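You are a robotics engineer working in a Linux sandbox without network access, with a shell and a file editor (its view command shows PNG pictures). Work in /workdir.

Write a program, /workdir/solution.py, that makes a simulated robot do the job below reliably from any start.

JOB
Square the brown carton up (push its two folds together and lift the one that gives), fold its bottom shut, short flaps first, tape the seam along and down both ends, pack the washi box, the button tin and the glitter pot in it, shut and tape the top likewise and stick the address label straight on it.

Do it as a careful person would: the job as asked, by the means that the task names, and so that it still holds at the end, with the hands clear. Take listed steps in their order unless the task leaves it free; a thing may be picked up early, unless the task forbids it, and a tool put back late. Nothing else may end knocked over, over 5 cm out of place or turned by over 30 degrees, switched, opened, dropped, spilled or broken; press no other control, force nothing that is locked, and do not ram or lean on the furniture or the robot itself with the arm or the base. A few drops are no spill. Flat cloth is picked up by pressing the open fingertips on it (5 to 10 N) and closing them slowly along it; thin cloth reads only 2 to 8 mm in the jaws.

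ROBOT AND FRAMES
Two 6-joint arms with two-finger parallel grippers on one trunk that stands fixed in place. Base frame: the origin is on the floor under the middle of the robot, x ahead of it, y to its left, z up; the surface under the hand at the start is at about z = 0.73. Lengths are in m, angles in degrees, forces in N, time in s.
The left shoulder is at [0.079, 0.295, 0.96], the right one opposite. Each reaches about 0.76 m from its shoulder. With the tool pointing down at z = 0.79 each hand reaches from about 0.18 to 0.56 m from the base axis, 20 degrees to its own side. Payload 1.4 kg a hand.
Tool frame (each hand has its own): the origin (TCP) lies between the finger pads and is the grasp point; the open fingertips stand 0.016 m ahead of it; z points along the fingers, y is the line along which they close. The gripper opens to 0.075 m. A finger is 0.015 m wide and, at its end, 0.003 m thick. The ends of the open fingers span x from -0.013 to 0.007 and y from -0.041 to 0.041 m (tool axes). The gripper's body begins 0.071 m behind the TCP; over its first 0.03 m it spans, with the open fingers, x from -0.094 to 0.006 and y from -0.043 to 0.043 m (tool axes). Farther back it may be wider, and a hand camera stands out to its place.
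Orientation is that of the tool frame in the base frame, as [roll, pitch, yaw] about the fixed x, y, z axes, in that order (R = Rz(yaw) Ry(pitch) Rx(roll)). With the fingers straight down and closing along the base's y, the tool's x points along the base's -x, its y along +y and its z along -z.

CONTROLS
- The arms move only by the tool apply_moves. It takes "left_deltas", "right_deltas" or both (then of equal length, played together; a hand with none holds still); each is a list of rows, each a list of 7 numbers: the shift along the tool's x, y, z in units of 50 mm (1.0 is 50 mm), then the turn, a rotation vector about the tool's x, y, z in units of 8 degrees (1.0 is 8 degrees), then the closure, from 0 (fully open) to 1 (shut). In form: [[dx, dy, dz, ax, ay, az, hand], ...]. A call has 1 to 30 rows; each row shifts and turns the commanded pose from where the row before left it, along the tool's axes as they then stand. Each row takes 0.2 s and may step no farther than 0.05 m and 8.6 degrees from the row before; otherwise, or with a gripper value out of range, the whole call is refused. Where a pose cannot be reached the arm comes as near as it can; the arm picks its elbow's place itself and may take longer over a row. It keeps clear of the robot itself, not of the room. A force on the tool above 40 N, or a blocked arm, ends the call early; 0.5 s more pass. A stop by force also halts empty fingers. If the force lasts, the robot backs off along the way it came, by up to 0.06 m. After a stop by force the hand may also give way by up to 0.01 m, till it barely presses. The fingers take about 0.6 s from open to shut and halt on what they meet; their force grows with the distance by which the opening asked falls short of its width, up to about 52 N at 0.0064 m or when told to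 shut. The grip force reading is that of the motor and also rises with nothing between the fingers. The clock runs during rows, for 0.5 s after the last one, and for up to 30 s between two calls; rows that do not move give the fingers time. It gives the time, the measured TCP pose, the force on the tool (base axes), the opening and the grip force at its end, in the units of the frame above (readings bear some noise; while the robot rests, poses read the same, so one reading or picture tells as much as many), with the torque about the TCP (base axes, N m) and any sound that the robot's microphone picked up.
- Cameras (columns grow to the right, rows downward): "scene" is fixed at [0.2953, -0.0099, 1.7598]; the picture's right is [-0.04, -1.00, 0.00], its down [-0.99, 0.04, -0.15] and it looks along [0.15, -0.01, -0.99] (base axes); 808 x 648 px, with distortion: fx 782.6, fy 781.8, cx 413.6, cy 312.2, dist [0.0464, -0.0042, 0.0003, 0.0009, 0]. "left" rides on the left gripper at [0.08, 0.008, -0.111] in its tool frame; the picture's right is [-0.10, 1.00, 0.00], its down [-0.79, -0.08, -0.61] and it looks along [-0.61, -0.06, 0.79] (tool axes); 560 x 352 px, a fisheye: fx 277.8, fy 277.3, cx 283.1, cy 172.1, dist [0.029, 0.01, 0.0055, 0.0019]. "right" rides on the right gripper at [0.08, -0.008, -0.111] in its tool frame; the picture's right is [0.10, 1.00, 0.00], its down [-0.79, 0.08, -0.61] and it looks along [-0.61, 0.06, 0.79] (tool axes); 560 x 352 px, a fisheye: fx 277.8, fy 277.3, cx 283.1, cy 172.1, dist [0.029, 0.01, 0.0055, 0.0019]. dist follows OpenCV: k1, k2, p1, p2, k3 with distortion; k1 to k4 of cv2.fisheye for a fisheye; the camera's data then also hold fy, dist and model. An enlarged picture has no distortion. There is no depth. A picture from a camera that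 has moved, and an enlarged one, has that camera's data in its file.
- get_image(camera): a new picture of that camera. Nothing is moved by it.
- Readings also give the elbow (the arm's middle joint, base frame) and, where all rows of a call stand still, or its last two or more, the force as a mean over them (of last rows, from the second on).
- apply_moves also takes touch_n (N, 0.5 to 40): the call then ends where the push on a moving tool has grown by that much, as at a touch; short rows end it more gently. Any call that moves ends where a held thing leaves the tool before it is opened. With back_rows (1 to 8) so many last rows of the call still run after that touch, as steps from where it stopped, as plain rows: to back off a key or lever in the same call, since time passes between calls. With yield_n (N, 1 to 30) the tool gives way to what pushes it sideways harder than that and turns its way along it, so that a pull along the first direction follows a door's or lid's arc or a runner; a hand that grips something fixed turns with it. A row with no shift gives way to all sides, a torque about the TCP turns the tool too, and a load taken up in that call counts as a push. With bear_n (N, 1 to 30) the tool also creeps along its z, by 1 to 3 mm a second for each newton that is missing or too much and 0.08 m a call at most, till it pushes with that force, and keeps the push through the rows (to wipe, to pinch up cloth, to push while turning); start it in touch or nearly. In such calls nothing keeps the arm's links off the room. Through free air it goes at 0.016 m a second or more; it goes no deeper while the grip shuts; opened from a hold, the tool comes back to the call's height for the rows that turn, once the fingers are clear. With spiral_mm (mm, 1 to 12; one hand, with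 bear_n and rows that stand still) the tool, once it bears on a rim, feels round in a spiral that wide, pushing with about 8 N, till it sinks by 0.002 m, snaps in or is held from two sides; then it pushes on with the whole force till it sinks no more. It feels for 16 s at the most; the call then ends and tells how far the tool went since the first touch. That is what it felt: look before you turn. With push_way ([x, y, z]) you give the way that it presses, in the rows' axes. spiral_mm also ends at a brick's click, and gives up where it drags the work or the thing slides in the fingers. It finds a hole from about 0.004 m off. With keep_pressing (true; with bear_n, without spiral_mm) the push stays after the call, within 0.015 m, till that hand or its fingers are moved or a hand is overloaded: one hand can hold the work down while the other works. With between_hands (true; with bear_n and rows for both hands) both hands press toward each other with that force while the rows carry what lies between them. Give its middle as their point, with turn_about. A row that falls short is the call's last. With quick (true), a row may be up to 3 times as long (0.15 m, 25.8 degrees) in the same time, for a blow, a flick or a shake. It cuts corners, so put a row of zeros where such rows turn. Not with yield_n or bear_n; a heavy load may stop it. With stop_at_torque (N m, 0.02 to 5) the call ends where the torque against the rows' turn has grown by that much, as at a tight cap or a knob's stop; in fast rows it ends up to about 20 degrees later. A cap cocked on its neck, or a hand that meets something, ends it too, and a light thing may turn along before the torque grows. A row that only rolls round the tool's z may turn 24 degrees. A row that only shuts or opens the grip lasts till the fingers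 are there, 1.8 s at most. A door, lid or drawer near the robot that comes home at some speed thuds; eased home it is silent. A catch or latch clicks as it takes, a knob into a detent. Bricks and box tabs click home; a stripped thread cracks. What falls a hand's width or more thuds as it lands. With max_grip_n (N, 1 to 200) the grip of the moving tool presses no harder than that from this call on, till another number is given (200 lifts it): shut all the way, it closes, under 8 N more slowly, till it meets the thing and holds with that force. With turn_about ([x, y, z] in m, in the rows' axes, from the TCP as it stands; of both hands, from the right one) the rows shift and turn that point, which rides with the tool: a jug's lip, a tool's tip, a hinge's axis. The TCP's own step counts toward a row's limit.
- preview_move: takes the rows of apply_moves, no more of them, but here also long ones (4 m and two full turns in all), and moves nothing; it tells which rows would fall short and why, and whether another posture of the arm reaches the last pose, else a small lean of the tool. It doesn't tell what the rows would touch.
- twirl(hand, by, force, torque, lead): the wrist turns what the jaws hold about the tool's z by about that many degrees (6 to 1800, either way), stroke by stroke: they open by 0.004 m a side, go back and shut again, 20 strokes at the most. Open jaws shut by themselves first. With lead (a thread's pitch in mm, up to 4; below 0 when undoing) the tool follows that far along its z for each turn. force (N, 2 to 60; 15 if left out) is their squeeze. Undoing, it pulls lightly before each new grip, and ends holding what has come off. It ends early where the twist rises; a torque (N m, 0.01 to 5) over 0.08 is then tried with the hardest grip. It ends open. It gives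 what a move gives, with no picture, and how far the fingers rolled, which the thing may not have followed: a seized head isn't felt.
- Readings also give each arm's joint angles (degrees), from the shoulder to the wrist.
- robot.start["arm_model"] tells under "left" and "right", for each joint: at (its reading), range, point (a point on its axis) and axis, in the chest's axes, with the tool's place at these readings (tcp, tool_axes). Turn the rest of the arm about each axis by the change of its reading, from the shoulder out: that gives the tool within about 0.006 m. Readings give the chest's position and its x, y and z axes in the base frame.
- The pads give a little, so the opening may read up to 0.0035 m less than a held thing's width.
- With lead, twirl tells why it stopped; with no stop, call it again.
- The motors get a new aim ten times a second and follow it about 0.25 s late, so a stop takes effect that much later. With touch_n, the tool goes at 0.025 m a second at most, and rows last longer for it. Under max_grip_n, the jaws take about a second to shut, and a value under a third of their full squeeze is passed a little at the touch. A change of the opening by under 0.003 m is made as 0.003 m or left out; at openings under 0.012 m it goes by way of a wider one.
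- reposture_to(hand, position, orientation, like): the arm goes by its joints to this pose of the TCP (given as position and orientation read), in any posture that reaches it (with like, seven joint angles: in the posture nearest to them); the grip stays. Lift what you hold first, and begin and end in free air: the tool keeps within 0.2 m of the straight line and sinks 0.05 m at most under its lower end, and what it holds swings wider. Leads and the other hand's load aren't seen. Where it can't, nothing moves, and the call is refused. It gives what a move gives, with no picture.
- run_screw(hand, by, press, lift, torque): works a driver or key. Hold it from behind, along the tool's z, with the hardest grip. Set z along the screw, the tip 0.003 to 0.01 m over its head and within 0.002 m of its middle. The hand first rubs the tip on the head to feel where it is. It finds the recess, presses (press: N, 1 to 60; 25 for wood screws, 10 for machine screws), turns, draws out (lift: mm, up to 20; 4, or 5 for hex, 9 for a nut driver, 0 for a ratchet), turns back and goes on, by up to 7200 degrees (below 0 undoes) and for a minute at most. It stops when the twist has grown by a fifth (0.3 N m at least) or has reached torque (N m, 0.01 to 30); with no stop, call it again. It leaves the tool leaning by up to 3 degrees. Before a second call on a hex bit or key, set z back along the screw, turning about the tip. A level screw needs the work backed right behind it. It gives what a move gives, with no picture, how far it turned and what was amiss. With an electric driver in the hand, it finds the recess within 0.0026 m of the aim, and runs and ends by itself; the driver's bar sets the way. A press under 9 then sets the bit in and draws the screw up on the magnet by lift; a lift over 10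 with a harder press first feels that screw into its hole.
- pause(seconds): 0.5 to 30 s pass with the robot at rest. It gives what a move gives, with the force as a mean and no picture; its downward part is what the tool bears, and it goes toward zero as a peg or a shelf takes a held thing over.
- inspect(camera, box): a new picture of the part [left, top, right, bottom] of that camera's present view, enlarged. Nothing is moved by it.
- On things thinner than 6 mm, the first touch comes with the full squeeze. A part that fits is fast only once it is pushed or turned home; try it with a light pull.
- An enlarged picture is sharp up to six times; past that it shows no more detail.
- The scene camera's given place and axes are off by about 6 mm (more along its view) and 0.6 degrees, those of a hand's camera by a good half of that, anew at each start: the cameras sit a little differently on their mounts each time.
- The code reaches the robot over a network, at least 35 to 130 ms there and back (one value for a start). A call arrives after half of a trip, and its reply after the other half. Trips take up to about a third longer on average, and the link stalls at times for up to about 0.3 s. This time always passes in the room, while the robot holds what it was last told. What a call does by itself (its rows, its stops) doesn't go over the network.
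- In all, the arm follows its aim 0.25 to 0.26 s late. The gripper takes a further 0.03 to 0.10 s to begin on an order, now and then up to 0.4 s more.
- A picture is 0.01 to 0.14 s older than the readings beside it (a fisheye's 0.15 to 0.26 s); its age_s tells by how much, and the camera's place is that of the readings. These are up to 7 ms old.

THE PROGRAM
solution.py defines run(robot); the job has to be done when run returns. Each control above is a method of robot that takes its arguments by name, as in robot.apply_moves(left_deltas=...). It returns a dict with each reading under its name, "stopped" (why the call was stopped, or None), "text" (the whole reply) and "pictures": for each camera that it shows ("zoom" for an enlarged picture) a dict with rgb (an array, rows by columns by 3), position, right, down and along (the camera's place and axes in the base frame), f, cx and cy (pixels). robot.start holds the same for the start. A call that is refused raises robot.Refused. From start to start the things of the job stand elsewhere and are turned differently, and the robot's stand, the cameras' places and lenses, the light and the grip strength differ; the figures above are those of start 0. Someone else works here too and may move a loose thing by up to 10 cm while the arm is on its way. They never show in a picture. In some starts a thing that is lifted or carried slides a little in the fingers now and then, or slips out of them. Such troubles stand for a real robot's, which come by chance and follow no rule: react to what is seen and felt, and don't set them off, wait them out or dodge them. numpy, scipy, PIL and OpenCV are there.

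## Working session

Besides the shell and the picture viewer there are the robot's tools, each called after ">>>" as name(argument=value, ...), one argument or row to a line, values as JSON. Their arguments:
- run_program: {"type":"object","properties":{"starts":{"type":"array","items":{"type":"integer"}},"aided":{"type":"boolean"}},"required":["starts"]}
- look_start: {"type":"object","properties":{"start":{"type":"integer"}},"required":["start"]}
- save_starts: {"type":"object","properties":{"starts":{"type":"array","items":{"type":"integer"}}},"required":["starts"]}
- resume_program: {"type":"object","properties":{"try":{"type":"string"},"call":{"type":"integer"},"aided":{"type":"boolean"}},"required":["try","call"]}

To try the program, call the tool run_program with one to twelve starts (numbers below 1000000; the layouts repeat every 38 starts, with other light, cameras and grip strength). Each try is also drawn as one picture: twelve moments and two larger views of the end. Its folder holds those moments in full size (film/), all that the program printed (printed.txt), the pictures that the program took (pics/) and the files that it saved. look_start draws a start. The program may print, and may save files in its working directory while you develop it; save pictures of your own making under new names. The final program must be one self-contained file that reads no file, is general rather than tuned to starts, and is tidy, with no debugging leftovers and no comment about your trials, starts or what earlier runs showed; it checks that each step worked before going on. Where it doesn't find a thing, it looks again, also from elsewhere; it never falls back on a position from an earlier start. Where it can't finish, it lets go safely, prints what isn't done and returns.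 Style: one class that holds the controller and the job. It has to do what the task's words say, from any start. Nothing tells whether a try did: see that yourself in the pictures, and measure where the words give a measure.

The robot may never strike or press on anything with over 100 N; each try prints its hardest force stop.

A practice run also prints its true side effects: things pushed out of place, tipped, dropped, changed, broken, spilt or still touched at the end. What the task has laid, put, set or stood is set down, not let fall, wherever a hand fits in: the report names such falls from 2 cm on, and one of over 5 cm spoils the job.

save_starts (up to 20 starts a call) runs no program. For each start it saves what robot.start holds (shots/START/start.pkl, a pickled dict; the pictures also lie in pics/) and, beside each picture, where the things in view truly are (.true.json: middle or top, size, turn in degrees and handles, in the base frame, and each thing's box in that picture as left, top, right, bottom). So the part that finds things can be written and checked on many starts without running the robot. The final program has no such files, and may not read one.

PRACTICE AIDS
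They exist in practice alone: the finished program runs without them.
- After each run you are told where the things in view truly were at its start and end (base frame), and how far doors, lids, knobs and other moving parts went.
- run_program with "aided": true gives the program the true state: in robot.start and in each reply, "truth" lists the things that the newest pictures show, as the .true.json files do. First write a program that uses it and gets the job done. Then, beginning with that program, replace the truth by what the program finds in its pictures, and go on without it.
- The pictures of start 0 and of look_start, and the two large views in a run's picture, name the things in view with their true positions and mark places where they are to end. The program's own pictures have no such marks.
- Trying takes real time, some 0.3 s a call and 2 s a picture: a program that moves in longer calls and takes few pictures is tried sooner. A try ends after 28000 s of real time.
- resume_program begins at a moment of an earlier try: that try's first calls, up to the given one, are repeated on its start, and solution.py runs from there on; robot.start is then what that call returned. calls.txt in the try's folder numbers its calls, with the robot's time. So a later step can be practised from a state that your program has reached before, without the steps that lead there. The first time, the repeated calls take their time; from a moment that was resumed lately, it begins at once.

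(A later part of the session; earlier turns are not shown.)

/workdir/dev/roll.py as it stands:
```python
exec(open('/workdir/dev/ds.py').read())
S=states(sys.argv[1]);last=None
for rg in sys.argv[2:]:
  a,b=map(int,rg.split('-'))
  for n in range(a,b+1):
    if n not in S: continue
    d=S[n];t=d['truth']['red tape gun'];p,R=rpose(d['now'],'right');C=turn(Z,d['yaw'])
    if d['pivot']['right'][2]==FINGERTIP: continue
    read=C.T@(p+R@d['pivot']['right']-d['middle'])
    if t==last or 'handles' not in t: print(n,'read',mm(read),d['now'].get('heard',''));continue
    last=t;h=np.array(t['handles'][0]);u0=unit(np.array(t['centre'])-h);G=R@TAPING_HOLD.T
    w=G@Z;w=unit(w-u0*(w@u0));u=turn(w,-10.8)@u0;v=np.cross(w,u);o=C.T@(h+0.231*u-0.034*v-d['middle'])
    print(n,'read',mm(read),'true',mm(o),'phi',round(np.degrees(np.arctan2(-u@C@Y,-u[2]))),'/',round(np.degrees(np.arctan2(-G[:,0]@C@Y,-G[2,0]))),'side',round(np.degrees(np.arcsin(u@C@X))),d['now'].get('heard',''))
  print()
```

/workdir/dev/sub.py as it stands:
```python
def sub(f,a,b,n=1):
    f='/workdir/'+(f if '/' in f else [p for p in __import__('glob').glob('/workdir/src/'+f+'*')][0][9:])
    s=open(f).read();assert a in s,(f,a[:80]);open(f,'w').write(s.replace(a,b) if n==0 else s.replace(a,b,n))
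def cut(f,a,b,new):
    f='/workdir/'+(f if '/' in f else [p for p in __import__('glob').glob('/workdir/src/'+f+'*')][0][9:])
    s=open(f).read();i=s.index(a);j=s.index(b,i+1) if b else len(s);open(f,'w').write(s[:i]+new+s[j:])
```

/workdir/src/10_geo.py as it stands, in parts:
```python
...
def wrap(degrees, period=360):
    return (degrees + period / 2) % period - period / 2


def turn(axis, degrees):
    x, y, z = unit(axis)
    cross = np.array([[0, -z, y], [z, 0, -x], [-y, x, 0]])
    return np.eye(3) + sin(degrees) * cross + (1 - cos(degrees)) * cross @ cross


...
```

View /workdir/tmp/m.png

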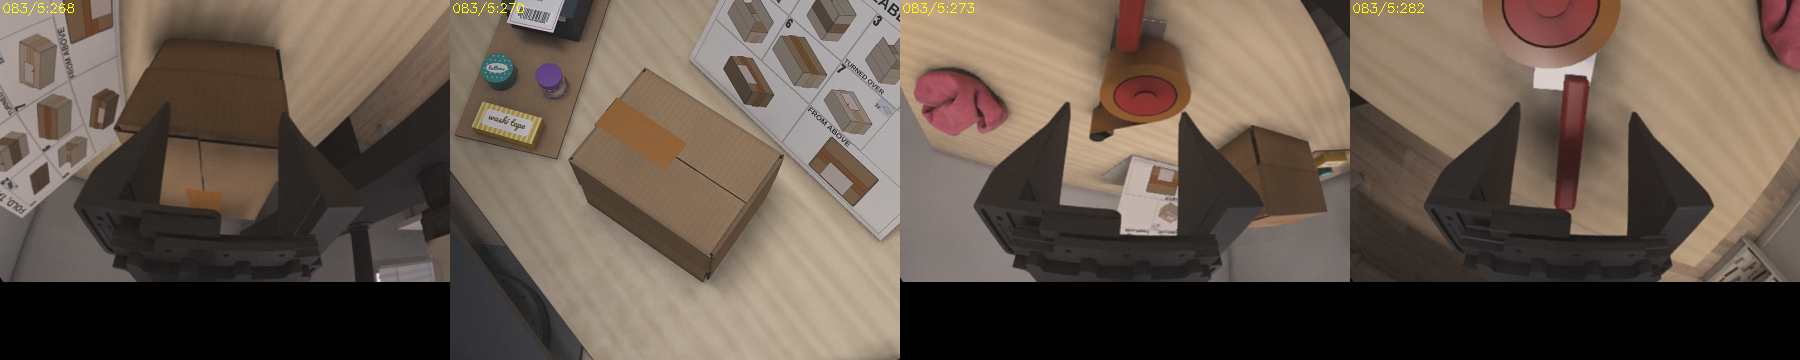

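```bash
cd /workdir && export OMP_NUM_THREADS=1; python3 - <<'E'
exec(open('/workdir/dev/sub.py').read())
sub('dev/roll.py',"o=C.T@(h+0.231*u-0.034*v-d['middle'])","q=d['truth']['brown carton inside'];C=turn(Z,d['yaw']+wrap(q['yaw']+90-d['yaw'],180));o=C.T@(h+0.231*u-0.034*v-np.r_[q['top'][:2],d['middle'][2]])")
sub('dev/roll.py',"d['now'].get('heard',''))\n  print()","'steer',round(np.degrees(np.arcsin(w@C@Y))),'cy',round(q['yaw']),q.get('tilt'),d['now'].get('heard',''))\n  print()")
E
python3 dev/roll.py 081_start5 142-146;python3 dev/roll.py '083*' 245-253 290-291; python3 dev/roll.py 081_start0 147-151 208-212 ; python3 dev/roll.py 081_start13 141-142 144-145 178-179 181-182; dev/sm 083 '^ carton'
```

```text
142 read [   2 -103  -56] true [ -12 -126  -54] phi -20 / -23 side 0 steer -3 cy -73 None 
143 read [   4 -103  -16] true [  -8 -126  -16] phi -20 / -23 side 1 steer -2 cy -73 None rip, rip
144 read [-10 -65  26] true [-23 -86  25] phi -28 / -31 side -2 steer -3 cy -73 None rip
145 read [ -3 -73   7] true [-25 -84  13] phi -21 / -23 side -1 steer 0 cy -73 None 
146 read [11  8  4] true [-15  -7  13] phi -14 / -16 side 0 steer 0 cy -73 None rip, rip

245 read [   2 -112  -55] true [ -22 -125  -52] phi -19 / -22 side 0 steer -3 cy 104 None 
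246 read [   3 -112  -13] true [ -22 -125  -12] phi -19 / -22 side 0 steer -3 cy 104 None 
247 read [   4 -114   -8] true [ -21 -126   -7] phi -18 / -21 side 0 steer -2 cy 104 None 
248 read [   2 -114   -1] true [ -24 -123    1] phi -18 / -21 side 0 steer -1 cy 104 None 
249 read [   2 -107    6] true [ -24 -116    9] phi -20 / -22 side -1 steer -1 cy 104 None 
250 read [ -3 -99  12] true [ -29 -107   15] phi -22 / -24 side -1 steer -2 cy 104 None 
251 read [ -5 -88  10] true [-32 -95  13] phi -21 / -24 side -2 steer -2 cy 104 None 
252 read [ -3 -86   9] true [-30 -90  15] phi -21 / -22 side -2 steer -1 cy 104 None 
253 read [-1 28  7] true [-28  22  14] phi -18 / -20 side -1 steer -2 cy 104 None 

290 read [   1 -111  -55] true [ -25 -125  -55] phi -19 / -22 side 0 steer -2 cy 105 None 
291 read [   2 -110  -13] true [ -24 -123  -13] phi -19 / -22 side 1 steer -2 cy 105 None 

147 read [   7 -117  -58] true [  -3 -125  -53] phi -21 / -21 side 2 steer -2 cy -75 None 
148 read [   9 -117  -16] true [  -1 -126  -13] phi -20 / -21 side 3 steer -2 cy -75 None rip, rip
149 read [-12 -65  25] true [-22 -68  33] phi -32 / -31 side -1 steer -4 cy -75 None 
150 read [ -8 -91   2] true [-23 -85  14] phi -25 / -22 side -1 steer 0 cy -75 None 
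151 read [ 5 19  4] true [-12  21  13] phi -20 / -19 side 2 steer -1 cy -75 None rip, rip, rip

208 read [   8 -122  -59] true [ -18 -124  -56] phi -19 / -20 side 3 steer -1 cy 106 None 
209 read [  10 -121  -18] true [ -15 -123  -17] phi -19 / -20 side 3 steer -2 cy 106 None rip
210 read [-16 -57  27] true [-41 -51  32] phi -33 / -32 side -2 steer -4 cy 106 None rip
211 read [ -9 -92   3] true [-34 -76  13] phi -26 / -23 side -1 steer 0 cy 106 None 
212 read [ 8 14  5] true [-19  27  13] phi -20 / -18 side 1 steer 0 cy 106 None snap

141 read [   5 -115  -57] true [  13 -126  -48] phi -20 / -21 side 7 steer -2 cy -75 None rip
142 read [   8 -115  -18] true [  17 -125   -8] phi -20 / -21 side 7 steer -2 cy -75 None 

144 read [ -9 -91  -1] true [  1 -86  16] phi -24 / -22 side 4 steer 1 cy -75 None rip
145 read [ 2  8 -3] true [12 13 15] phi -19 / -17 side 6 steer 0 cy -75 None snap, rip

178 read [   8 -119  -59] true [   0 -125  -48] phi -19 / -20 side 5 steer -1 cy -74 None rip
179 read [   8 -119  -17] true [   0 -125   -7] phi -19 / -21 side 5 steer -1 cy -74 None rip

181 read [-10 -97  -3] true [-16 -88  15] phi -24 / -22 side 1 steer 1 cy -74 None 
182 read [-2 14 -5] true [-7 24 14] phi -19 / -18 side 3 steer 0 cy -74 None rip, rip, rip, rip

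 carton B [430 -188] 14 90 [90 90 86 86] err [-1 -6] 0.7
 carton B [440 -192] 15 90 [90 90 86 86] err [-1 -6] 0.6
 carton B [448 -195] 15 90 [90 90 86 86] err [-1 -6] 0.3
```

```bash
cd /workdir && ls && wc -l src/*.py && ls runs | tail -20 && cat dev/mk2.sh && cat dev/sm && cat dev/keep.sh
```

```text
__pycache__
data
dev
pics
runs
shots
solution.py
src
src_ctx9
start0
tmp
  192 src/10_geo.py
   63 src/15_vis.py
  242 src/16_fit.py
  119 src/20_ctl.py
  117 src/30_see.py
  238 src/40_carton.py
  143 src/50_tape.py
  173 src/60_pack.py
  119 src/70_label.py
  114 src/80_job.py
 1520 total
075_start37
075_start4
076_start13
076_start5
077_start0
077_start12
077_start13
077_start18
077_start22
077_start5
079_start22
080_start22
081_start0
081_start12
081_start13
081_start18
081_start22
081_start5
082_start0
083_start5
#!/bin/bash
cd /workdir; cat src/[1-8]*.py dev/wrap.py - > solution.py; python3 dev/dry2.py
#!/bin/bash
# summary of a run's log: dev/sm 076_start13 [pattern]
cd /workdir; sed 's/\[ */[/g; s/  */ /g; s/-999/?/g; s/array//g; s/np.float64//g' runs/$1*/log.txt | grep -E "${2:-^ (carton|eye|gun|taped|thing|packed|recover|draw|label|LABEL)|stopped|out of|leant}" | grep -v "recover:" | cut -c1-${3:-170}
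#!/bin/bash
# copy the pictures and look records of new runs to data/
cd /workdir; mkdir -p data
for d in runs/*; do b=$(basename $d); [ -s $d/looks.pkl ] && [ -d $d/pics ] && [ ! -d data/$b ] && { mkdir data/$b; cp $d/looks.pkl $d/pics/* data/$b/; }; done; du -sh data
```

```bash
cd /workdir && cat src/10_geo.py src/20_ctl.py
```

```text
"""Squares up, closes, packs, tapes and labels a carton with two arms."""
from collections import namedtuple

import cv2
import numpy as np
from scipy import ndimage, optimize
from scipy.spatial.transform import Rotation

X, Y, Z = np.eye(3)
DOWN = np.diag([-1.0, 1.0, -1.0])
HANDS = ('left', 'right')
SIDE = {'left': 1, 'right': -1}
OPEN, SHUT = 0.0, 1.0
JOINT_RANGE = np.array([[-148, 173], [-88, 118], [2, 175], [-88, 88], [2, 178], [-118, 118]])
STIFFNESS = np.array([300, 300, 300, 25, 14, 12])
FINGERTIP = 0.016

TABLE = 0.73
HALF_LENGTH, HALF_WIDTH, WALL, FLAP, CARD = 0.1134, 0.0833, 0.096, 0.08, 0.0035
HEADING = 15
ROLLER, ROLLER_RADIUS = np.array([0.231, -0.034, 0.0]), 0.012
GUN_GRIP, GUN_MIDDLE, GUN_WEIGHT = np.array([0.035, 0.0, -0.007]), np.array([0.11, 0.012, 0.0]), 4.9
MAT, FLOOR = TABLE + 0.006, TABLE + 0.008
GOODS = {'washi box': (0.1, 0.046, 0.028), 'button tin': (0.052, 0.052, 0.032), 'glitter pot': (0.042, 0.042, 0.05)}
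SLOTS = {'washi box': (-0.032, -0.032, 0), 'button tin': (-0.028, 0.064, -20), 'glitter pot': (0.03, -0.006, 0)}
HANDLE_HEIGHT, HANDLE_WIDTH = TABLE + 0.029, 0.022
LABEL_HEIGHT, LABEL_OFFSET = TABLE + 0.081, 0.036
LABEL = 0.076, 0.114, 0
GUN_ROLL = np.array([0.126, 0.027, 0.0])
GUN_PLATE = np.array([(x, y, -0.027) for x, y in ((0.048, -0.015), (0.048, 0.04), (0.155, 0.044), (0.241, -0.027), (0.232, -0.037))])
FINGERS = np.array([(x, side * y, z) for side in (1, -1) for x, y, z in (
    (0.007, 0.003, 0.016), (-0.006, 0.003, 0.016), (0.01, 0.009, -0.015), (0.012, 0.016, -0.05), (-0.066, 0.008, -0.05))])
LYING, UPENDED, UPRIGHT = TABLE, TABLE + 0.177, TABLE + 0.097


def unit(vector):
    return np.asarray(vector, float) / np.linalg.norm(vector)


def sin(degrees):
    return np.sin(np.radians(degrees))


def cos(degrees):
    return np.cos(np.radians(degrees))


def wrap(degrees, period=360):
    return (degrees + period / 2) % period - period / 2


def turn(axis, degrees):
    x, y, z = unit(axis)
    cross = np.array([[0, -z, y], [z, 0, -x], [-y, x, 0]])
    return np.eye(3) + sin(degrees) * cross + (1 - cos(degrees)) * cross @ cross


def turn_vector(axes):
    return Rotation.from_matrix(axes).as_rotvec(degrees=True)


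def axes_from(z, x):
    z = unit(z)
    x = unit(x - z * (x @ z))
    return np.column_stack([x, np.cross(z, x), z])


def tip(point, axes):
    """The tool pose that puts the fingertips at a point."""
    return np.asarray(point, float) - FINGERTIP * axes[:, 2], axes


def leaning(hand, sideways, forward, yaw=0):
    """Tool axes with the fingers down, tilted toward the other hand and away from the robot."""
    return turn(Z, yaw) @ turn(X, -SIDE[hand] * sideways) @ turn(Y, -forward) @ DOWN


def slanting(hand, slope, forward, yaw):
    """Tool axes with the fingers sloping down toward the other hand, closing level, the camera on top."""
    return turn(Z, yaw) @ turn(Y, -forward) @ turn(X, -SIDE[hand] * (90 - slope)) @ turn(Z, -90 * -SIDE[hand]) @ DOWN


def joints(hand, position, axes):
    """Joint angles for a tool pose, and the arm's stretch (over 1: out of reach)."""
    mirror = -SIDE[hand]
    wrist = position - axes @ [0.044, 0, 0.1664] - [0.06, -0.3 * mirror, 0.96]
    heading = np.degrees(np.arctan2(wrist[1], wrist[0]))
    local = turn(Z, -heading) @ axes
    pitch, yaw = np.arctan2(-local[2, 2], local[0, 2]), np.arcsin(np.clip(local[1, 2], -1, 1))
    out = np.hypot(*wrist[:2]) - 0.02 - 0.074 * np.cos(pitch)
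    up = wrist[2] + 0.074 * np.sin(pitch)
    upper, fore, span = 0.264, 0.25224, np.hypot(out, up)
    shoulder = np.arctan2(out, up) - np.arccos(np.clip((upper**2 + span**2 - fore**2) / (2 * upper * span), -1, 1))
    elbow = np.pi + 0.24018 - np.arccos(np.clip((upper**2 + fore**2 - span**2) / (2 * upper * fore), -1, 1))
    back = np.array([np.sin(pitch), 0, np.cos(pitch)]) @ local
    roll = np.arctan2(back[1], -back[0])
    rest = np.degrees([shoulder, elbow, pitch - shoulder - elbow + np.pi / 2, np.pi / 2 - mirror * yaw, mirror * roll])
    return np.r_[mirror * heading, rest], span / (upper + fore)


def tool_pose(hand, angles):
    """The tool pose for joint angles."""
    mirror = -SIDE[hand]
    heading, shoulder, elbow, bend, yaw, roll = angles
    forearm = shoulder + elbow - 13.761
    arm = turn(Z, mirror * heading)
    link = arm @ turn(Y, shoulder + elbow + bend - 90)
    axes = link @ turn(Z, mirror * (90 - yaw)) @ axes_from(X, -Z) @ turn(Z, mirror * roll)
    wrist = arm @ (0.02 * X + 0.264 * turn(Y, shoulder) @ Z + 0.25224 * turn(Y, forearm) @ Z) + 0.074 * link @ X
    return wrist + [0.06, -0.3 * mirror, 0.96] + axes @ [0.044, 0, 0.1664], axes


def margin(hand, position, axes):
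    """How far a pose lies inside the arm's reach, in about degrees."""
    angles, stretch = joints(hand, position, axes)
    return min((angles - JOINT_RANGE[:, 0]).min(), (JOINT_RANGE[:, 1] - angles).min(), (1 - stretch) * 500)


NUDGES = [turn(axis, by) for axis in (X, Y, Z, X + Y, X - Y, X + Z, X - Z, Y + Z, Y - Z) for by in (2, -2)]


def eased(hand, position, axes, pivot):
    """The pose, tilted about a point of the tool as far as is needed to reach it, or else one near it."""
    point = position + axes @ pivot
    for _ in range(30):
        if margin(hand, point - axes @ pivot, axes) >= 2:
            break
        axes = max((nudge @ axes for nudge in NUDGES), key=lambda a: margin(hand, point - a @ pivot, a))
    position = point - axes @ pivot
    if margin(hand, position, axes) > 0:
        return position, axes
    return tool_pose(hand, np.clip(joints(hand, position, axes)[0], JOINT_RANGE[:, 0] + [2, 2, 22, 2, 2, 2], JOINT_RANGE[:, 1] - 2))


def pushing(hand, position, axes, forces):
    """The aim at which the soft arm, at this pose, exerts the forces, each given with its point on the tool."""
    angles = joints(hand, position, axes)[0]
    poses = [tool_pose(hand, angles + step) for step in np.vstack([np.zeros(6), np.eye(6)])]
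    torque = np.zeros(6)
    for point, force in forces:
        places = np.array([p + a @ point for p, a in poses])
        torque += np.degrees(places[1:] - places[0]) @ force
    if not torque.any():
        return position, axes
    return tool_pose(hand, np.clip(angles + np.degrees(torque / STIFFNESS), *(JOINT_RANGE + [1, -1]).T))


# An upright box: the middle of its top, its turn, and its length, width and height.
Block = namedtuple('Block', 'top yaw size')

# The open hand as balls in the tool's axes: x, y, z and radius. The first eight are the fingers.
HAND_BALLS = np.array([(x, side * y, z, radius) for x, y, z, radius in (
    (-0.003, 0.038, 0.012, 0.007), (0, 0.038, -0.02, 0.008), (-0.025, 0.038, -0.012, 0.008), (-0.05, 0.038, -0.036, 0.008),
    (-0.08, 0.036, -0.064, 0.01), (-0.08, 0.03, -0.088, 0.016), (-0.008, 0.03, -0.088, 0.016), (-0.044, 0.01, -0.125, 0.04),
    (-0.044, 0.01, -0.17, 0.04), (0.04, 0, -0.122, 0.01), (0.088, 0.005, -0.12, 0.02)) for side in (1, -1)])


def distance(points, block):
    local = (points - block.top) @ turn(Z, block.yaw)
    local[..., :2] = abs(local[..., :2]) - np.array(block.size[:2]) / 2
    return np.linalg.norm(np.maximum(local, 0), axis=-1)


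def balls(position, axes, closure=OPEN):
    centres = HAND_BALLS[:, :3].copy()
    centres[:8, 1] *= 1 - 0.9 * closure
    return position + centres @ axes.T


def swept(hand, start, end, count):
    """Poses on the way between two sets of joint angles, raised at the shoulder where the hand would dip."""
    way = np.linspace(start, end, count + 1)
    lowest = np.array([balls(*tool_pose(hand, angles))[:, 2].min() for angles in way])
    way[:, 1] -= 150 * np.maximum(np.linspace(lowest[0], lowest[-1], count + 1) - lowest, 0)
    return [tool_pose(hand, angles) for angles in way[1:]]


def gap(pose, other):
    """The least gap between two hands."""
    apart = np.linalg.norm(balls(*pose)[:, None] - balls(*other), axis=-1)
    return (apart - HAND_BALLS[:, 3] - HAND_BALLS[:, 3:]).min()


def clearance(position, axes, blocks, closure=OPEN):
    """The least gap between the hand and the blocks or the mat."""
    points, radii = balls(position, axes, closure), HAND_BALLS[:, 3]
    return min((points[:, 2] - MAT - radii)[6:].min(), *((distance(points, block) - radii).min() for block in blocks))


PARKED = {hand: tip([0.06, 0.3 * SIDE[hand], 1.04] + radius * turn(Z, heading) @ X, leaning(hand, 0, 35, heading))
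          for hand, heading, radius in (('left', -3, 0.22), ('right', -100, 0.3))}
CARRYING_HOLD, TAPING_HOLD = turn(Y, -25) @ DOWN, turn(Y, -20) @ turn(Z, 180) @ DOWN


class Packer:
    """Drives both arms through the job. A move that is stopped raises InterruptedError,
    and a step that cannot be finished RuntimeError."""

    def __init__(self, robot):
        self.robot = robot
        self.now = robot.start
        self.aim = {hand: self.pose(hand) for hand in HANDS}
        self.closure = {hand: OPEN for hand in HANDS}
        self.goal = dict(self.aim)
        self.sag = {hand: (np.zeros(3), np.eye(3)) for hand in HANDS}
        self.push = {hand: np.zeros(3) for hand in HANDS}
        self.pivot = {hand: FINGERTIP * Z for hand in HANDS}
        self.load = {hand: (np.zeros(3), np.zeros(3)) for hand in HANDS}
        self.hold = self.gun_home = None
        self.things, self.wood = {}, {}
        self.eye_error = np.zeros(3)

    # Moving

    def pose(self, hand):
        axes = Rotation.from_euler('xyz', self.now[hand + '_orientation'], degrees=True).as_matrix()
        return np.array(self.now[hand + '_position'], float), axes

    def tip_of(self, hand):
        position, axes = self.pose(hand)
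        return position + axes @ self.pivot[hand]

    def play(self, poses, **limits):
        count = max(map(len, poses.values()))
        for first in range(0, count, 30):
            deltas = {}
            for hand, way in poses.items():
                rows = deltas[hand + '_deltas'] = []
                for position, axes in way[first:first + 30]:
                    at, facing = self.aim[hand]
                    rows.append([*(facing.T @ (position - at) / 0.05).tolist(),
                                 *(turn_vector(facing.T @ axes) / 8).tolist(), float(self.closure[hand])])
                    self.aim[hand] = position, axes
            self.now = self.robot.apply_moves(**deltas, **limits)
            if self.now['stopped'] or any(' hand out' in key for key in self.now):
                for hand in poses:
                    self.aim[hand] = self.goal[hand] = self.pose(hand)
                raise InterruptedError(self.now['stopped'] or 'a pose was out of reach')

    def move(self, step=0.03, degrees=7, **ways):
        """Takes each named hand straight through a pose or a list of poses, in step with the other.

        A pose may carry a third item, the force with which the hand pushes from there on."""
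        ways = {hand: way if isinstance(way, list) else [way] for hand, way in ways.items()}
        poses = {hand: [self.aim[hand]] for hand in ways}
        for index in range(max(map(len, ways.values()))):
            legs = {}
            for hand, way in ways.items():
                position, axes, *push = way[min(index, len(way) - 1)]
                self.push[hand] = push[0] if push else self.push[hand]
                self.goal[hand] = position, axes = eased(hand, position, axes, self.pivot[hand])
                droop, twist = self.sag[hand]
                position, axes = eased(hand, position + droop, twist @ axes, self.pivot[hand])
                position, axes = pushing(hand, position, axes, [(self.pivot[hand], self.push[hand]), self.load[hand]])
                at, facing = poses[hand][-1]
                legs[hand] = at, facing, position - at, turn_vector(facing.T @ axes)
            count = max(1, *(int(np.ceil(max(np.linalg.norm(shift) / step, np.linalg.norm(roll) / degrees) - 1e-6))
                             for _, _, shift, roll in legs.values()))
            for hand, (at, facing, shift, roll) in legs.items():
                poses[hand] += [(at + part * shift, facing @ Rotation.from_rotvec(part * roll, degrees=True).as_matrix())
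                                for part in np.arange(1, count + 1) / count]
        self.play({hand: way[1:] for hand, way in poses.items()})

    def swing(self, **goals):
        """Takes each named hand to a pose by its joints, through free air."""
        ends = {}
        for hand, goal in goals.items():
            self.sag[hand], self.push[hand] = (np.zeros(3), np.eye(3)), np.zeros(3)
            self.goal[hand] = eased(hand, *goal[:2], self.pivot[hand])
            end = pushing(hand, *self.goal[hand], [self.load[hand]])
            ends[hand] = np.clip(joints(hand, *self.aim[hand])[0], *JOINT_RANGE.T), joints(hand, *end)[0]
        for count in range(1, 200):
            poses = {hand: [self.aim[hand]] + swept(hand, *ends[hand], count) for hand in ends}
            if all(np.linalg.norm(p[0] - q[0]) < 0.045 and np.linalg.norm(turn_vector(p[1].T @ q[1])) < 8.3
                   for way in poses.values() for p, q in zip(way, way[1:])):
                break
        self.play({hand: way[1:] for hand, way in poses.items()})

    def shift(self, step=0.03, **shifts):
        self.move(step, **{hand: (self.goal[hand][0] + by, self.goal[hand][1]) for hand, by in shifts.items()})

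    def lift(self, height, *hands):
        """Ends the hands' push and raises them."""
        self.push.update({hand: np.zeros(3) for hand in hands})
        self.shift(**{hand: height * Z for hand in hands})

    def lag(self, hand):
        """How far the working point is off its goal."""
        position, axes = self.goal[hand]
        return self.tip_of(hand) - position - axes @ self.pivot[hand]

    def trim(self, *hands):
        """Measures how far the soft arms hang off their goal in free air, and allows for it from here on."""
        for hand in hands:
            (position, axes), (wanted, facing), (droop, twist) = self.pose(hand), self.goal[hand], self.sag[hand]
            self.sag[hand] = droop + 0.8 * (wanted - position), twist @ Rotation.from_rotvec(
                0.8 * turn_vector(facing @ axes.T), degrees=True).as_matrix()
        self.move(**{hand: self.goal[hand] for hand in hands})

    def grip(self, force=200, **closures):
        self.closure.update(closures)
        self.play({hand: [self.aim[hand]] for hand in closures}, max_grip_n=force)

    def wait(self, seconds):
        self.now = self.robot.pause(seconds=seconds)

    def park(self, *hands):
        """Takes the hands up and aside, out of the scene camera's view."""
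        away = {hand: PARKED[hand] for hand in hands or HANDS if np.linalg.norm(self.goal[hand][0] - PARKED[hand][0]) > 0.001}
        if away:
            self.swing(**away)
```

```bash
cd /workdir && cat src/15_vis.py src/16_fit.py
```

```text
def project(camera, points):
    way = np.asarray(points, float) - camera['position']
    x, y, z = (way @ camera[axis] for axis in ('right', 'down', 'along'))
    k, z = camera.get('dist'), np.maximum(z, 0.01)
    if camera.get('model') == 'fisheye':
        radius = np.hypot(x, y) + 1e-9
        angle = np.arctan2(radius, z)
        scale = angle * np.polyval([*k[::-1], 1], angle**2) / radius
    else:
        square = (x * x + y * y) / z**2
        scale = (1 if k is None else 1 + k[0] * square + k[1] * square**2) / z
    return np.stack([camera['cx'] + camera['f'] * scale * x, camera['cy'] + camera.get('fy', camera['f']) * scale * y], axis=-1)


def sample(camera, image, points):
    """The values of an image where a grid of points shows in it, NaN outside of it."""
    pixels = project(camera, points).astype(np.float32)
    return cv2.remap(image, pixels[..., 0], pixels[..., 1], cv2.INTER_LINEAR, borderValue=(np.nan,) * 3)


def grid(xs, ys, z):
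    return np.stack(np.broadcast_arrays(xs[:, None], ys[None], z), axis=-1)


def tints(rgb):
    """For each pixel, the logarithms of red over green, of green over blue, and of green."""
    red, green, blue = cv2.split(np.log(cv2.GaussianBlur(rgb.astype(np.float32), (0, 0), 0.8) + 4))
    return cv2.merge([red - green, green - blue, green])


def table_tint(camera):
    seen = sample(camera, tints(camera['rgb']), grid(np.arange(0.37, 0.72, 0.005), np.arange(-0.7, 0.42, 0.005), TABLE))
    seen = seen[seen[..., 2] > np.nanpercentile(seen[..., 2], 90) - 0.6]
    tint = np.median(seen, axis=0)
    for _ in range(8):
        tint = np.median(seen[np.linalg.norm(seen[:, :2] - tint[:2], axis=1) < 0.08], axis=0)
    return tint


def steps(profile, width):
    """For each place of a profile, the mean of the values after it less that of the ones before."""
    return ndimage.correlate1d(profile, np.repeat([-1, 1], width) / width, mode='nearest')


def find_room(camera):
    """The table's front edge, and the wall and the standing leaflet as blocks."""
    xs, ys = np.arange(0.1, 1.0, 0.004), np.arange(-0.5, 0.7, 0.004)
    seen = sample(camera, camera['tints'], grid(xs, ys, TABLE))
    warmth, light = seen[..., 0] + seen[..., 1], seen[..., 2]
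    rise = np.nan_to_num(steps(light.T, 3).T.clip(-0.2, 0.2) * (ndimage.shift(warmth, (-3, 0), order=0) > -0.1))
    edge = xs[np.argmax(rise[:, ys < 0.4].sum(axis=1) * (xs > 0.16) * (xs < 0.42))]
    wood = (abs(warmth) < 0.09) & (light > -0.5) & (xs > edge)[:, None]
    wall = max(0.41, ys[wood.sum(axis=0) > 10].max())
    white = (warmth < -0.15) & (light > -0.45) & (abs(xs - edge - 0.475) < 0.155)[:, None] & (ys < wall - 0.25)
    parts, _ = ndimage.label(ndimage.binary_opening(white, np.ones((3, 3))))
    rows, columns = np.nonzero(parts == np.argmax(np.bincount(parts.ravel())[1:]) + 1)
    hull = cv2.approxPolyDP(cv2.convexHull(np.float32([xs[rows], ys[columns]]).T.copy()), 0.008, True)[:, 0]
    left, right = max(zip(hull, np.roll(hull, -1, axis=0)), key=lambda ends: ends[0][1] - ends[1][1])
    yaw = np.degrees(np.arctan2(right[0] - left[0], left[1] - right[1]))
    leaflet = Block(np.r_[left, TABLE + 0.28] + turn(Z, yaw) @ [0.12, -0.21, 0], yaw, (0.22, 0.42, 0.28))
    return edge, Block(np.array([0.5, wall + 0.06, 1.5]), 0, (1.5, 0.2, 1)), leaflet


CORNERS = np.array([(x, y, z) for x in (1, -1) for y in (1, -1) for z in (1, -1)])
CIRCLE = np.array([(cos(angle), sin(angle), 0) for angle in range(0, 360, 20)])


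def cuboid(top, yaw, size):
    return top + ((CORNERS - Z) * size / 2) @ turn(Z, yaw).T


def cylinder(top, radius, height):
    return np.vstack([top + radius * CIRCLE, top + radius * CIRCLE - height * Z])


def panels(eye, centre, axes, shear, upper=(0, 0, 0, 0), lower=0):
    """The carton's walls and flaps in the order in which they cover each other, seen from a point above.

    upper gives the angles of the left, right, near and far flap at one end, lower that of all at the other."""
    across, end = np.array([sin(shear), -cos(shear), 0]), np.array([cos(shear), sin(shear), 0])
    out, half = np.array([end, -end, -X, X]), np.array([0.08 * across, 0.08 * across, 0.11 * Y, 0.11 * Y])
    middle = half[::-1] * [[1], [-1], [-1], [1]] + CARD / 2 * out
    boards = [(middle, half, np.tile(WALL / 2 * Z, (4, 1)), CARD / 2 * out)]
    for up, fold in ((Z, np.c_[list(upper)]), (-Z, lower)):
        reach = FLAP / 2 * (cos(fold) * up - sin(fold) * out)
        boards.append((middle + np.outer([0.046, 0.046, 0.049, 0.049], up) + reach, 0.98 * half, reach,
                       CARD / 2 * (cos(fold) * out + sin(fold) * up)))
    boards = np.vstack(np.swapaxes(boards, 1, 2)) @ axes.T
    boards = boards[np.argsort(boards[:, 0] @ ((eye - centre) * [1, 1, 5]))]
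    return centre + boards[:, :1] + CORNERS @ boards[:, 1:]


def shrunk(camera, factor):
    return dict(camera, tints=cv2.resize(camera['tints'], None, fx=1 / factor, fy=1 / factor, interpolation=cv2.INTER_AREA),
                f=camera['f'] / factor, fy=camera.get('fy', camera['f']) / factor,
                cx=(camera['cx'] + 0.5) / factor - 0.5, cy=(camera['cy'] + 0.5) / factor - 0.5)


def render(camera, parts):
    """An image that shows convex parts, each given by its corners, as their numbers from 1 on."""
    image = np.zeros(camera['tints'].shape[:2], np.uint8)
    pixels = np.int32(16 * project(camera, np.vstack(parts)))
    for number, corners in enumerate(np.split(pixels, np.cumsum([len(part) for part in parts[:-1]], dtype=int)), 1):
        cv2.fillConvexPoly(image, cv2.convexHull(corners), number, shift=4)
    return image


def above(values, level, width):
    """1 where values lie well above a level, -1 where they lie well below it."""
    return np.clip((values - level) / width, -1, 1)


def climb(score, starts, strides):
    """The values of the highest score, sought from the best of some starts."""
    simplex = max(starts, key=score) + np.vstack([np.zeros(len(strides)), np.diag(strides)])
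    return optimize.minimize(lambda trial: -score(trial), simplex[0], method='Nelder-Mead',
                             options={'initial_simplex': simplex, 'maxfev': 20 * len(strides)}).x


def card_scorer(camera, factor, masked, model):
    """A function that tells how well a model of panels agrees with a picture in colour, shading and edges.

    The colour counts neither in deep shadow nor on the masked parts of the room, which are as brown as card."""
    def edges(axis):
        slope = np.diff(cv2.GaussianBlur(light, (0, 0), 0.7), axis=axis)
        return 6 / factor * (cv2.GaussianBlur(np.tanh(abs(slope) / 0.06), (0, 0), 1) - 0.2)

    def score(values):
        parts = model(*values)
        image, normals = render(camera, parts), (parts[:, 0] - parts[:, 1]) / CARD
        upward = normals[:, 2] * np.sign((normals * (camera['position'] - parts[:, 0])).sum(axis=1))
        shading = cv2.LUT(image, np.resize(np.float32([0, *above(upward, 0.3, 0.3)]), 256))
        return (np.vdot(gain, image > 0) + 0.3 * np.vdot(bright, shading)
                + np.vdot(across, image[:, 1:] != image[:, :-1]) + np.vdot(down, image[1:] != image[:-1]))

    camera = shrunk(camera, factor)
    red, yellow, light = cv2.split(camera['tints'])
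    gain = above(red + yellow, np.interp(light, [-1.2, -0.5], [0.03, 0.09]), 0.05) * np.clip(light + 1.9, 0, 1)
    gain = np.where(render(camera, masked) > 0, np.minimum(gain, 0.15), gain).astype(np.float32)
    bright, down, across = above(light, -0.55, 0.2), edges(0), edges(1)
    return score


def fit_tube(camera, masked, near):
    """Score, middle of the lower long wall, yaw, shear and flap angles of the carton where it lies on its side."""
    def model(x, y, yaw, shear):
        shear = np.clip(shear, 2, 135)
        return panels(camera['position'], np.array([x, y, TABLE + CARD + 0.08 * sin(shear)]), turn(Z, yaw) @ turn(Y, -90), shear)

    rough, fine = (card_scorer(camera, factor, masked, model) for factor in (4, 2))
    starts = [(*(near + shift)[:2], yaw, shear) for shift in (0, *0.09 * CIRCLE[::2]) for yaw in (-25, 0, 25) for shear in (2, 90)]
    x, y, yaw, shear = values = climb(fine, [climb(rough, starts, (0.02, 0.02, 8, 16))], (0.005, 0.005, 2, 4))
    shear = np.clip(shear, 2, 135)
    return fine(values), np.array([x, y, TABLE]) + 0.08 * cos(shear) * turn(Z, yaw) @ Y, yaw, shear, np.zeros(4)


def fit_carton(camera, masked, level, near):
    """Score, rim, yaw, shear and flap angles of the carton where it stands."""
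    def model(x, y, yaw, ends, *flaps):
        return panels(camera['position'], np.array([x, y, level - WALL / 2]), turn(Z, yaw), 90 + ends - yaw, flaps, 90 * (level == UPRIGHT))

    def placed(flaps):
        x, y, yaw = climb(lambda v: rough([*v, v[2], *flaps]), [(*(near[:2] + shift), 0) for shift in (0, *0.08 * CIRCLE[::3, :2])],
                          (0.025, 0.025, 20))
        return max((moved(rough, [(x, y, yaw + sector + by, yaw + sector + by) for by in (-15, 0, 15)], flaps, 0.008)
                    for sector in (0, 45, 90, 135)), key=rough)

    def moved(score, starts, flaps, stride):
        return np.r_[climb(lambda v: score([*v, *flaps]), starts, stride * np.array([1, 1, 700, 700])), flaps]

    rough, fine = (card_scorer(camera, factor, masked, model) for factor in (4, 2))
    values = max(map(placed, ((0, 0, 0, 0), (68, 68, -2, -2), (88, 88, 52, 52), (90, 90, 90, 90))), key=rough)
    values = moved(fine, [values[:4]], values[4:], 0.003)
    for flap in range(7, 3, -1):
        other = max((np.r_[values[:flap], angle, values[flap + 1:]] for angle in range(-30, 91, 4)), key=fine)
        if fine(other) > fine(values) + 5 * abs(other - values).sum():
            values = other
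    x, y, yaw, ends, *_ = values = moved(fine, [values[:4]], values[4:], 0.002)
    flaps = values[[4, 5, 6, 7] if abs(wrap(yaw)) < 90 else [5, 4, 7, 6]]
    return fine(values), np.array([x, y, level + 0.004 * (flaps[2:].min() > 30)]), wrap(yaw, 180), 90 + ends - yaw, flaps


def carton_block(middle, yaw, shear, flaps):
    if middle[2] > LYING:
        return Block(middle + FLAP * cos(flaps.min()) * Z, yaw, (2 * HALF_WIDTH + 0.01, 2 * HALF_LENGTH + 0.01, WALL))
    wall = 0.16 * (sin(shear) * Z - cos(shear) * turn(Z, yaw) @ Y)
    return Block(middle + wall * [0.5, 0.5, 1], yaw, (WALL + 2 * FLAP, 2 * HALF_LENGTH + 0.16 * abs(cos(shear)), wall[2]))


def tape_cover(camera, points):
    """Which points of a grid show tape: it is warmer in colour than the card in the same column."""
    warmth = sample(camera, camera['tints'], points)[..., :2].sum(axis=-1)
    return warmth > np.percentile(warmth, 20, axis=0) + 0.1


def hues(camera):
    """For each colour of the job's things, how clearly each pixel shows it, from -1 to 1."""
    red, yellow, light = cv2.split(camera['tints'])
    grey, bright = above(-red - yellow, 0.1, 0.06), above(cv2.morphologyEx(light, cv2.MORPH_CLOSE, np.ones((5, 5))), -0.45, 0.2)
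    return {'washi box': above(np.minimum(yellow - 2 * red, yellow), 0.15, 0.08),
            'button tin': above(-red, 0.27, 0.1),
            'glitter pot': above(np.minimum(red - yellow, -1.3 * yellow), 0.35, 0.15),
            'red': above(np.minimum(red - yellow, 1.5 * red + yellow), 0.2, 0.1),
            'orange': above(np.minimum(yellow, 2 * red), 0.2, 0.1),
            'brown': above(red + yellow, 0.09, 0.05),
            'grey': grey, 'white': np.minimum(grey, bright), 'dark': np.minimum(grey, -bright),
            'hidden': 0.45 * np.minimum(above(-red - yellow, -0.05, 0.06), above(-light, 0.9, 0.3)) - 0.55}


def spots(camera, gain, width, near, reach):
    """The few points, level with a point and within reach of it, round which the gain is highest."""
    points, count = near + grid(*[np.arange(-reach, reach, 0.004)] * 2, 0), int(width / 0.004)
    mean = ndimage.gaussian_filter(np.nan_to_num(sample(camera, gain, points), nan=-1), count / 3, mode='constant', cval=-1)
    peaks = mean == ndimage.maximum_filter(mean, count)
    return points[peaks][np.argsort(-mean[peaks])[:4]]


def fit_solids(camera, gains, model, starts, strides):
    """The values at which each of a model's parts best covers its gain, and the mean gain under them."""
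    def score(values):
        image = render(camera, model(*values))
        return sum(np.vdot(gain, image == number) for number, gain in enumerate(gains, 1))

    values = climb(score, [climb(score, starts, strides)], np.array(strides) / 3)
    return values, score(values) / (np.count_nonzero(render(camera, model(*values))) + 50)


def fit_thing(camera, name, near, reach, least=0.3):
    """One of the goods as a block, or None where the picture does not show it within reach of a point."""
    def model(x, y, yaw=0):
        top = np.array([x, y, near[2]])
        return [cylinder(top, size[0] / 2, size[2]) if rounded else cuboid(top, yaw, size)]

    size, seen = GOODS[name], hues(camera)
    rounded = size[0] == size[1]
    radius = int(0.4 * size[1] * camera['f'] / np.linalg.norm(camera['position'] - near))
    filled = cv2.morphologyEx(seen[name], cv2.MORPH_CLOSE, cv2.getStructuringElement(cv2.MORPH_ELLIPSE, (2 * radius + 1,) * 2))
    gain = np.max([filled, 0.45 * seen['white'] - 0.55, seen['hidden']], axis=0)
    spot = spots(camera, filled, size[0], near - size[2] / 2 * Z, reach)[0]
    starts = [(*spot[:2], yaw)[:3 - rounded] for yaw in range(-90, 90, 15)]
    (x, y, *yaw), share = fit_solids(camera, [gain], model, starts, (0.008, 0.008, 10)[:3 - rounded])
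    coloured = np.vdot(seen[name] > 0, render(camera, model(x, y, *yaw)).astype(float)) > 80
    return Block(np.array([x, y, near[2]]), sum(yaw), size) if share > least and coloured else None


def feeder_parts(middle, yaw):
    """The mat, the feeder and the label on it as blocks, given the middle of the label."""
    return [Block(np.r_[middle[:2], z] + ahead * turn(Z, yaw) @ Y, yaw, size) for ahead, z, size in (
        (-0.072, MAT, (0.17, 0.32, 0)), (0.026, LABEL_HEIGHT, (0.12, 0.118, 0.075)), (0, LABEL_HEIGHT, LABEL))]


def fit_feeder(camera, near):
    """Middle and yaw of the label on its feeder, or None."""
    seen = hues(camera)
    starts = [(x, y, yaw) for dark in spots(camera, seen['dark'], 0.16, near, 0.27)
              for x, y, _ in spots(camera, seen['white'], 0.09, dark, 0.1)[:1] for yaw in range(-180, 180, 12)]
    (x, y, yaw), share = fit_solids(camera, [0.5 * seen['brown'], seen['dark'], 1.5 * seen['white']],
                                    lambda x, y, yaw: [cuboid(*part) for part in feeder_parts((x, y), yaw)], starts, (0.01, 0.01, 6))
    return (np.array([x, y, LABEL_HEIGHT]), yaw) if share > 0.33 else None


def fit_label(camera, middle, yaw):
    """Middle and yaw of the label on the carton, or None. It is sought round where it should be."""
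    seen = hues(camera)
    starts = [(*(middle + shift)[:2], yaw + by) for shift in (0, *0.02 * CIRCLE[::3]) for by in (-12, 0, 12)]
    (x, y, yaw), share = fit_solids(camera, [np.maximum(seen['white'], seen['hidden'])],
                                    lambda x, y, yaw: [cuboid([x, y, middle[2]], yaw, LABEL)], starts, (0.006, 0.006, 5))
    return (np.array([x, y, middle[2]]), yaw) if share > 0.25 else None


def gun_parts(x, y, yaw, side):
    """The table round the gun's handle, the roll, its hub, the handle and, where side is -1, the plate on top."""
    middle, axes = np.array([x, y, HANDLE_HEIGHT]), turn(Z, yaw) * [1, side, side]
    roll, handle = middle + axes @ GUN_ROLL + 0.024 * Z, middle + (0.013 + 0.004 * side) * Z
    return [cuboid(handle, yaw, (0.17, 0.07, 0.034)), cylinder(roll, 0.0535, 0.048), cylinder(roll, 0.037, 0),
            cuboid(handle, yaw, (0.125, HANDLE_WIDTH, 0.034)), middle + GUN_PLATE @ axes.T][:4 + (side < 0)]


def fit_gun(camera, handle, yaw):
    """Middle of the handle and yaw of the lying tape gun and whether it is the wrong way up, or None."""
    def fit(side):
        starts = [(*(handle + shift)[:2], yaw + by) for shift in (0, *0.012 * CIRCLE[::3], *0.025 * CIRCLE[::2]) for by in (-8, 0, 8)]
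        starts += [(*(spot - turn(Z, turned) @ GUN_ROLL * (side > 0))[:2], turned) for turned in range(-180, 180, 6)
                   for spot in spots(camera, seen['red'], 0.07, handle, 0.35)]
        values, share = fit_solids(camera, gains, lambda *trial: gun_parts(*trial, side), starts, (0.006, 0.006, 4))
        image = render(camera, gun_parts(*values, side))
        shown = min(np.count_nonzero((image == number) & (gains[number - 1] > 0)) for number in (2, 4)) > 100
        return shown * share * np.count_nonzero(image), *values, side < 0

    seen = hues(camera)
    orange, red = (np.maximum(seen[hue], seen['hidden']) for hue in ('orange', 'red'))
    gains = [-0.7 * np.maximum(red, 0), 0.5 * orange, 0.5 * red, red, 0.3 * seen['grey'] - 0.1]
    score, x, y, yaw, flipped = max(fit(1), fit(-1))
    return ((np.array([x, y, HANDLE_HEIGHT]), wrap(yaw)), flipped) if score > 700 else None


def fit_fingers(camera, position, axes):
    """The shift, across the line of sight, from where the shut fingers are read to be to where they show."""
    across = np.array([camera['right'], camera['down']])
    window = render(camera, [position + FINGERTIP * axes[:, 2] + 0.035 * CIRCLE[:, :2] @ across])
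    starts = grid(*[np.arange(-0.024, 0.025, 0.008)] * 2, 0).reshape(-1, 3)[:, :2]
    return fit_solids(camera, [hues(camera)['grey'] * window], lambda *shift: [position + FINGERS @ axes.T + shift @ across],
                      starts, (0.004, 0.004))[0] @ across
```

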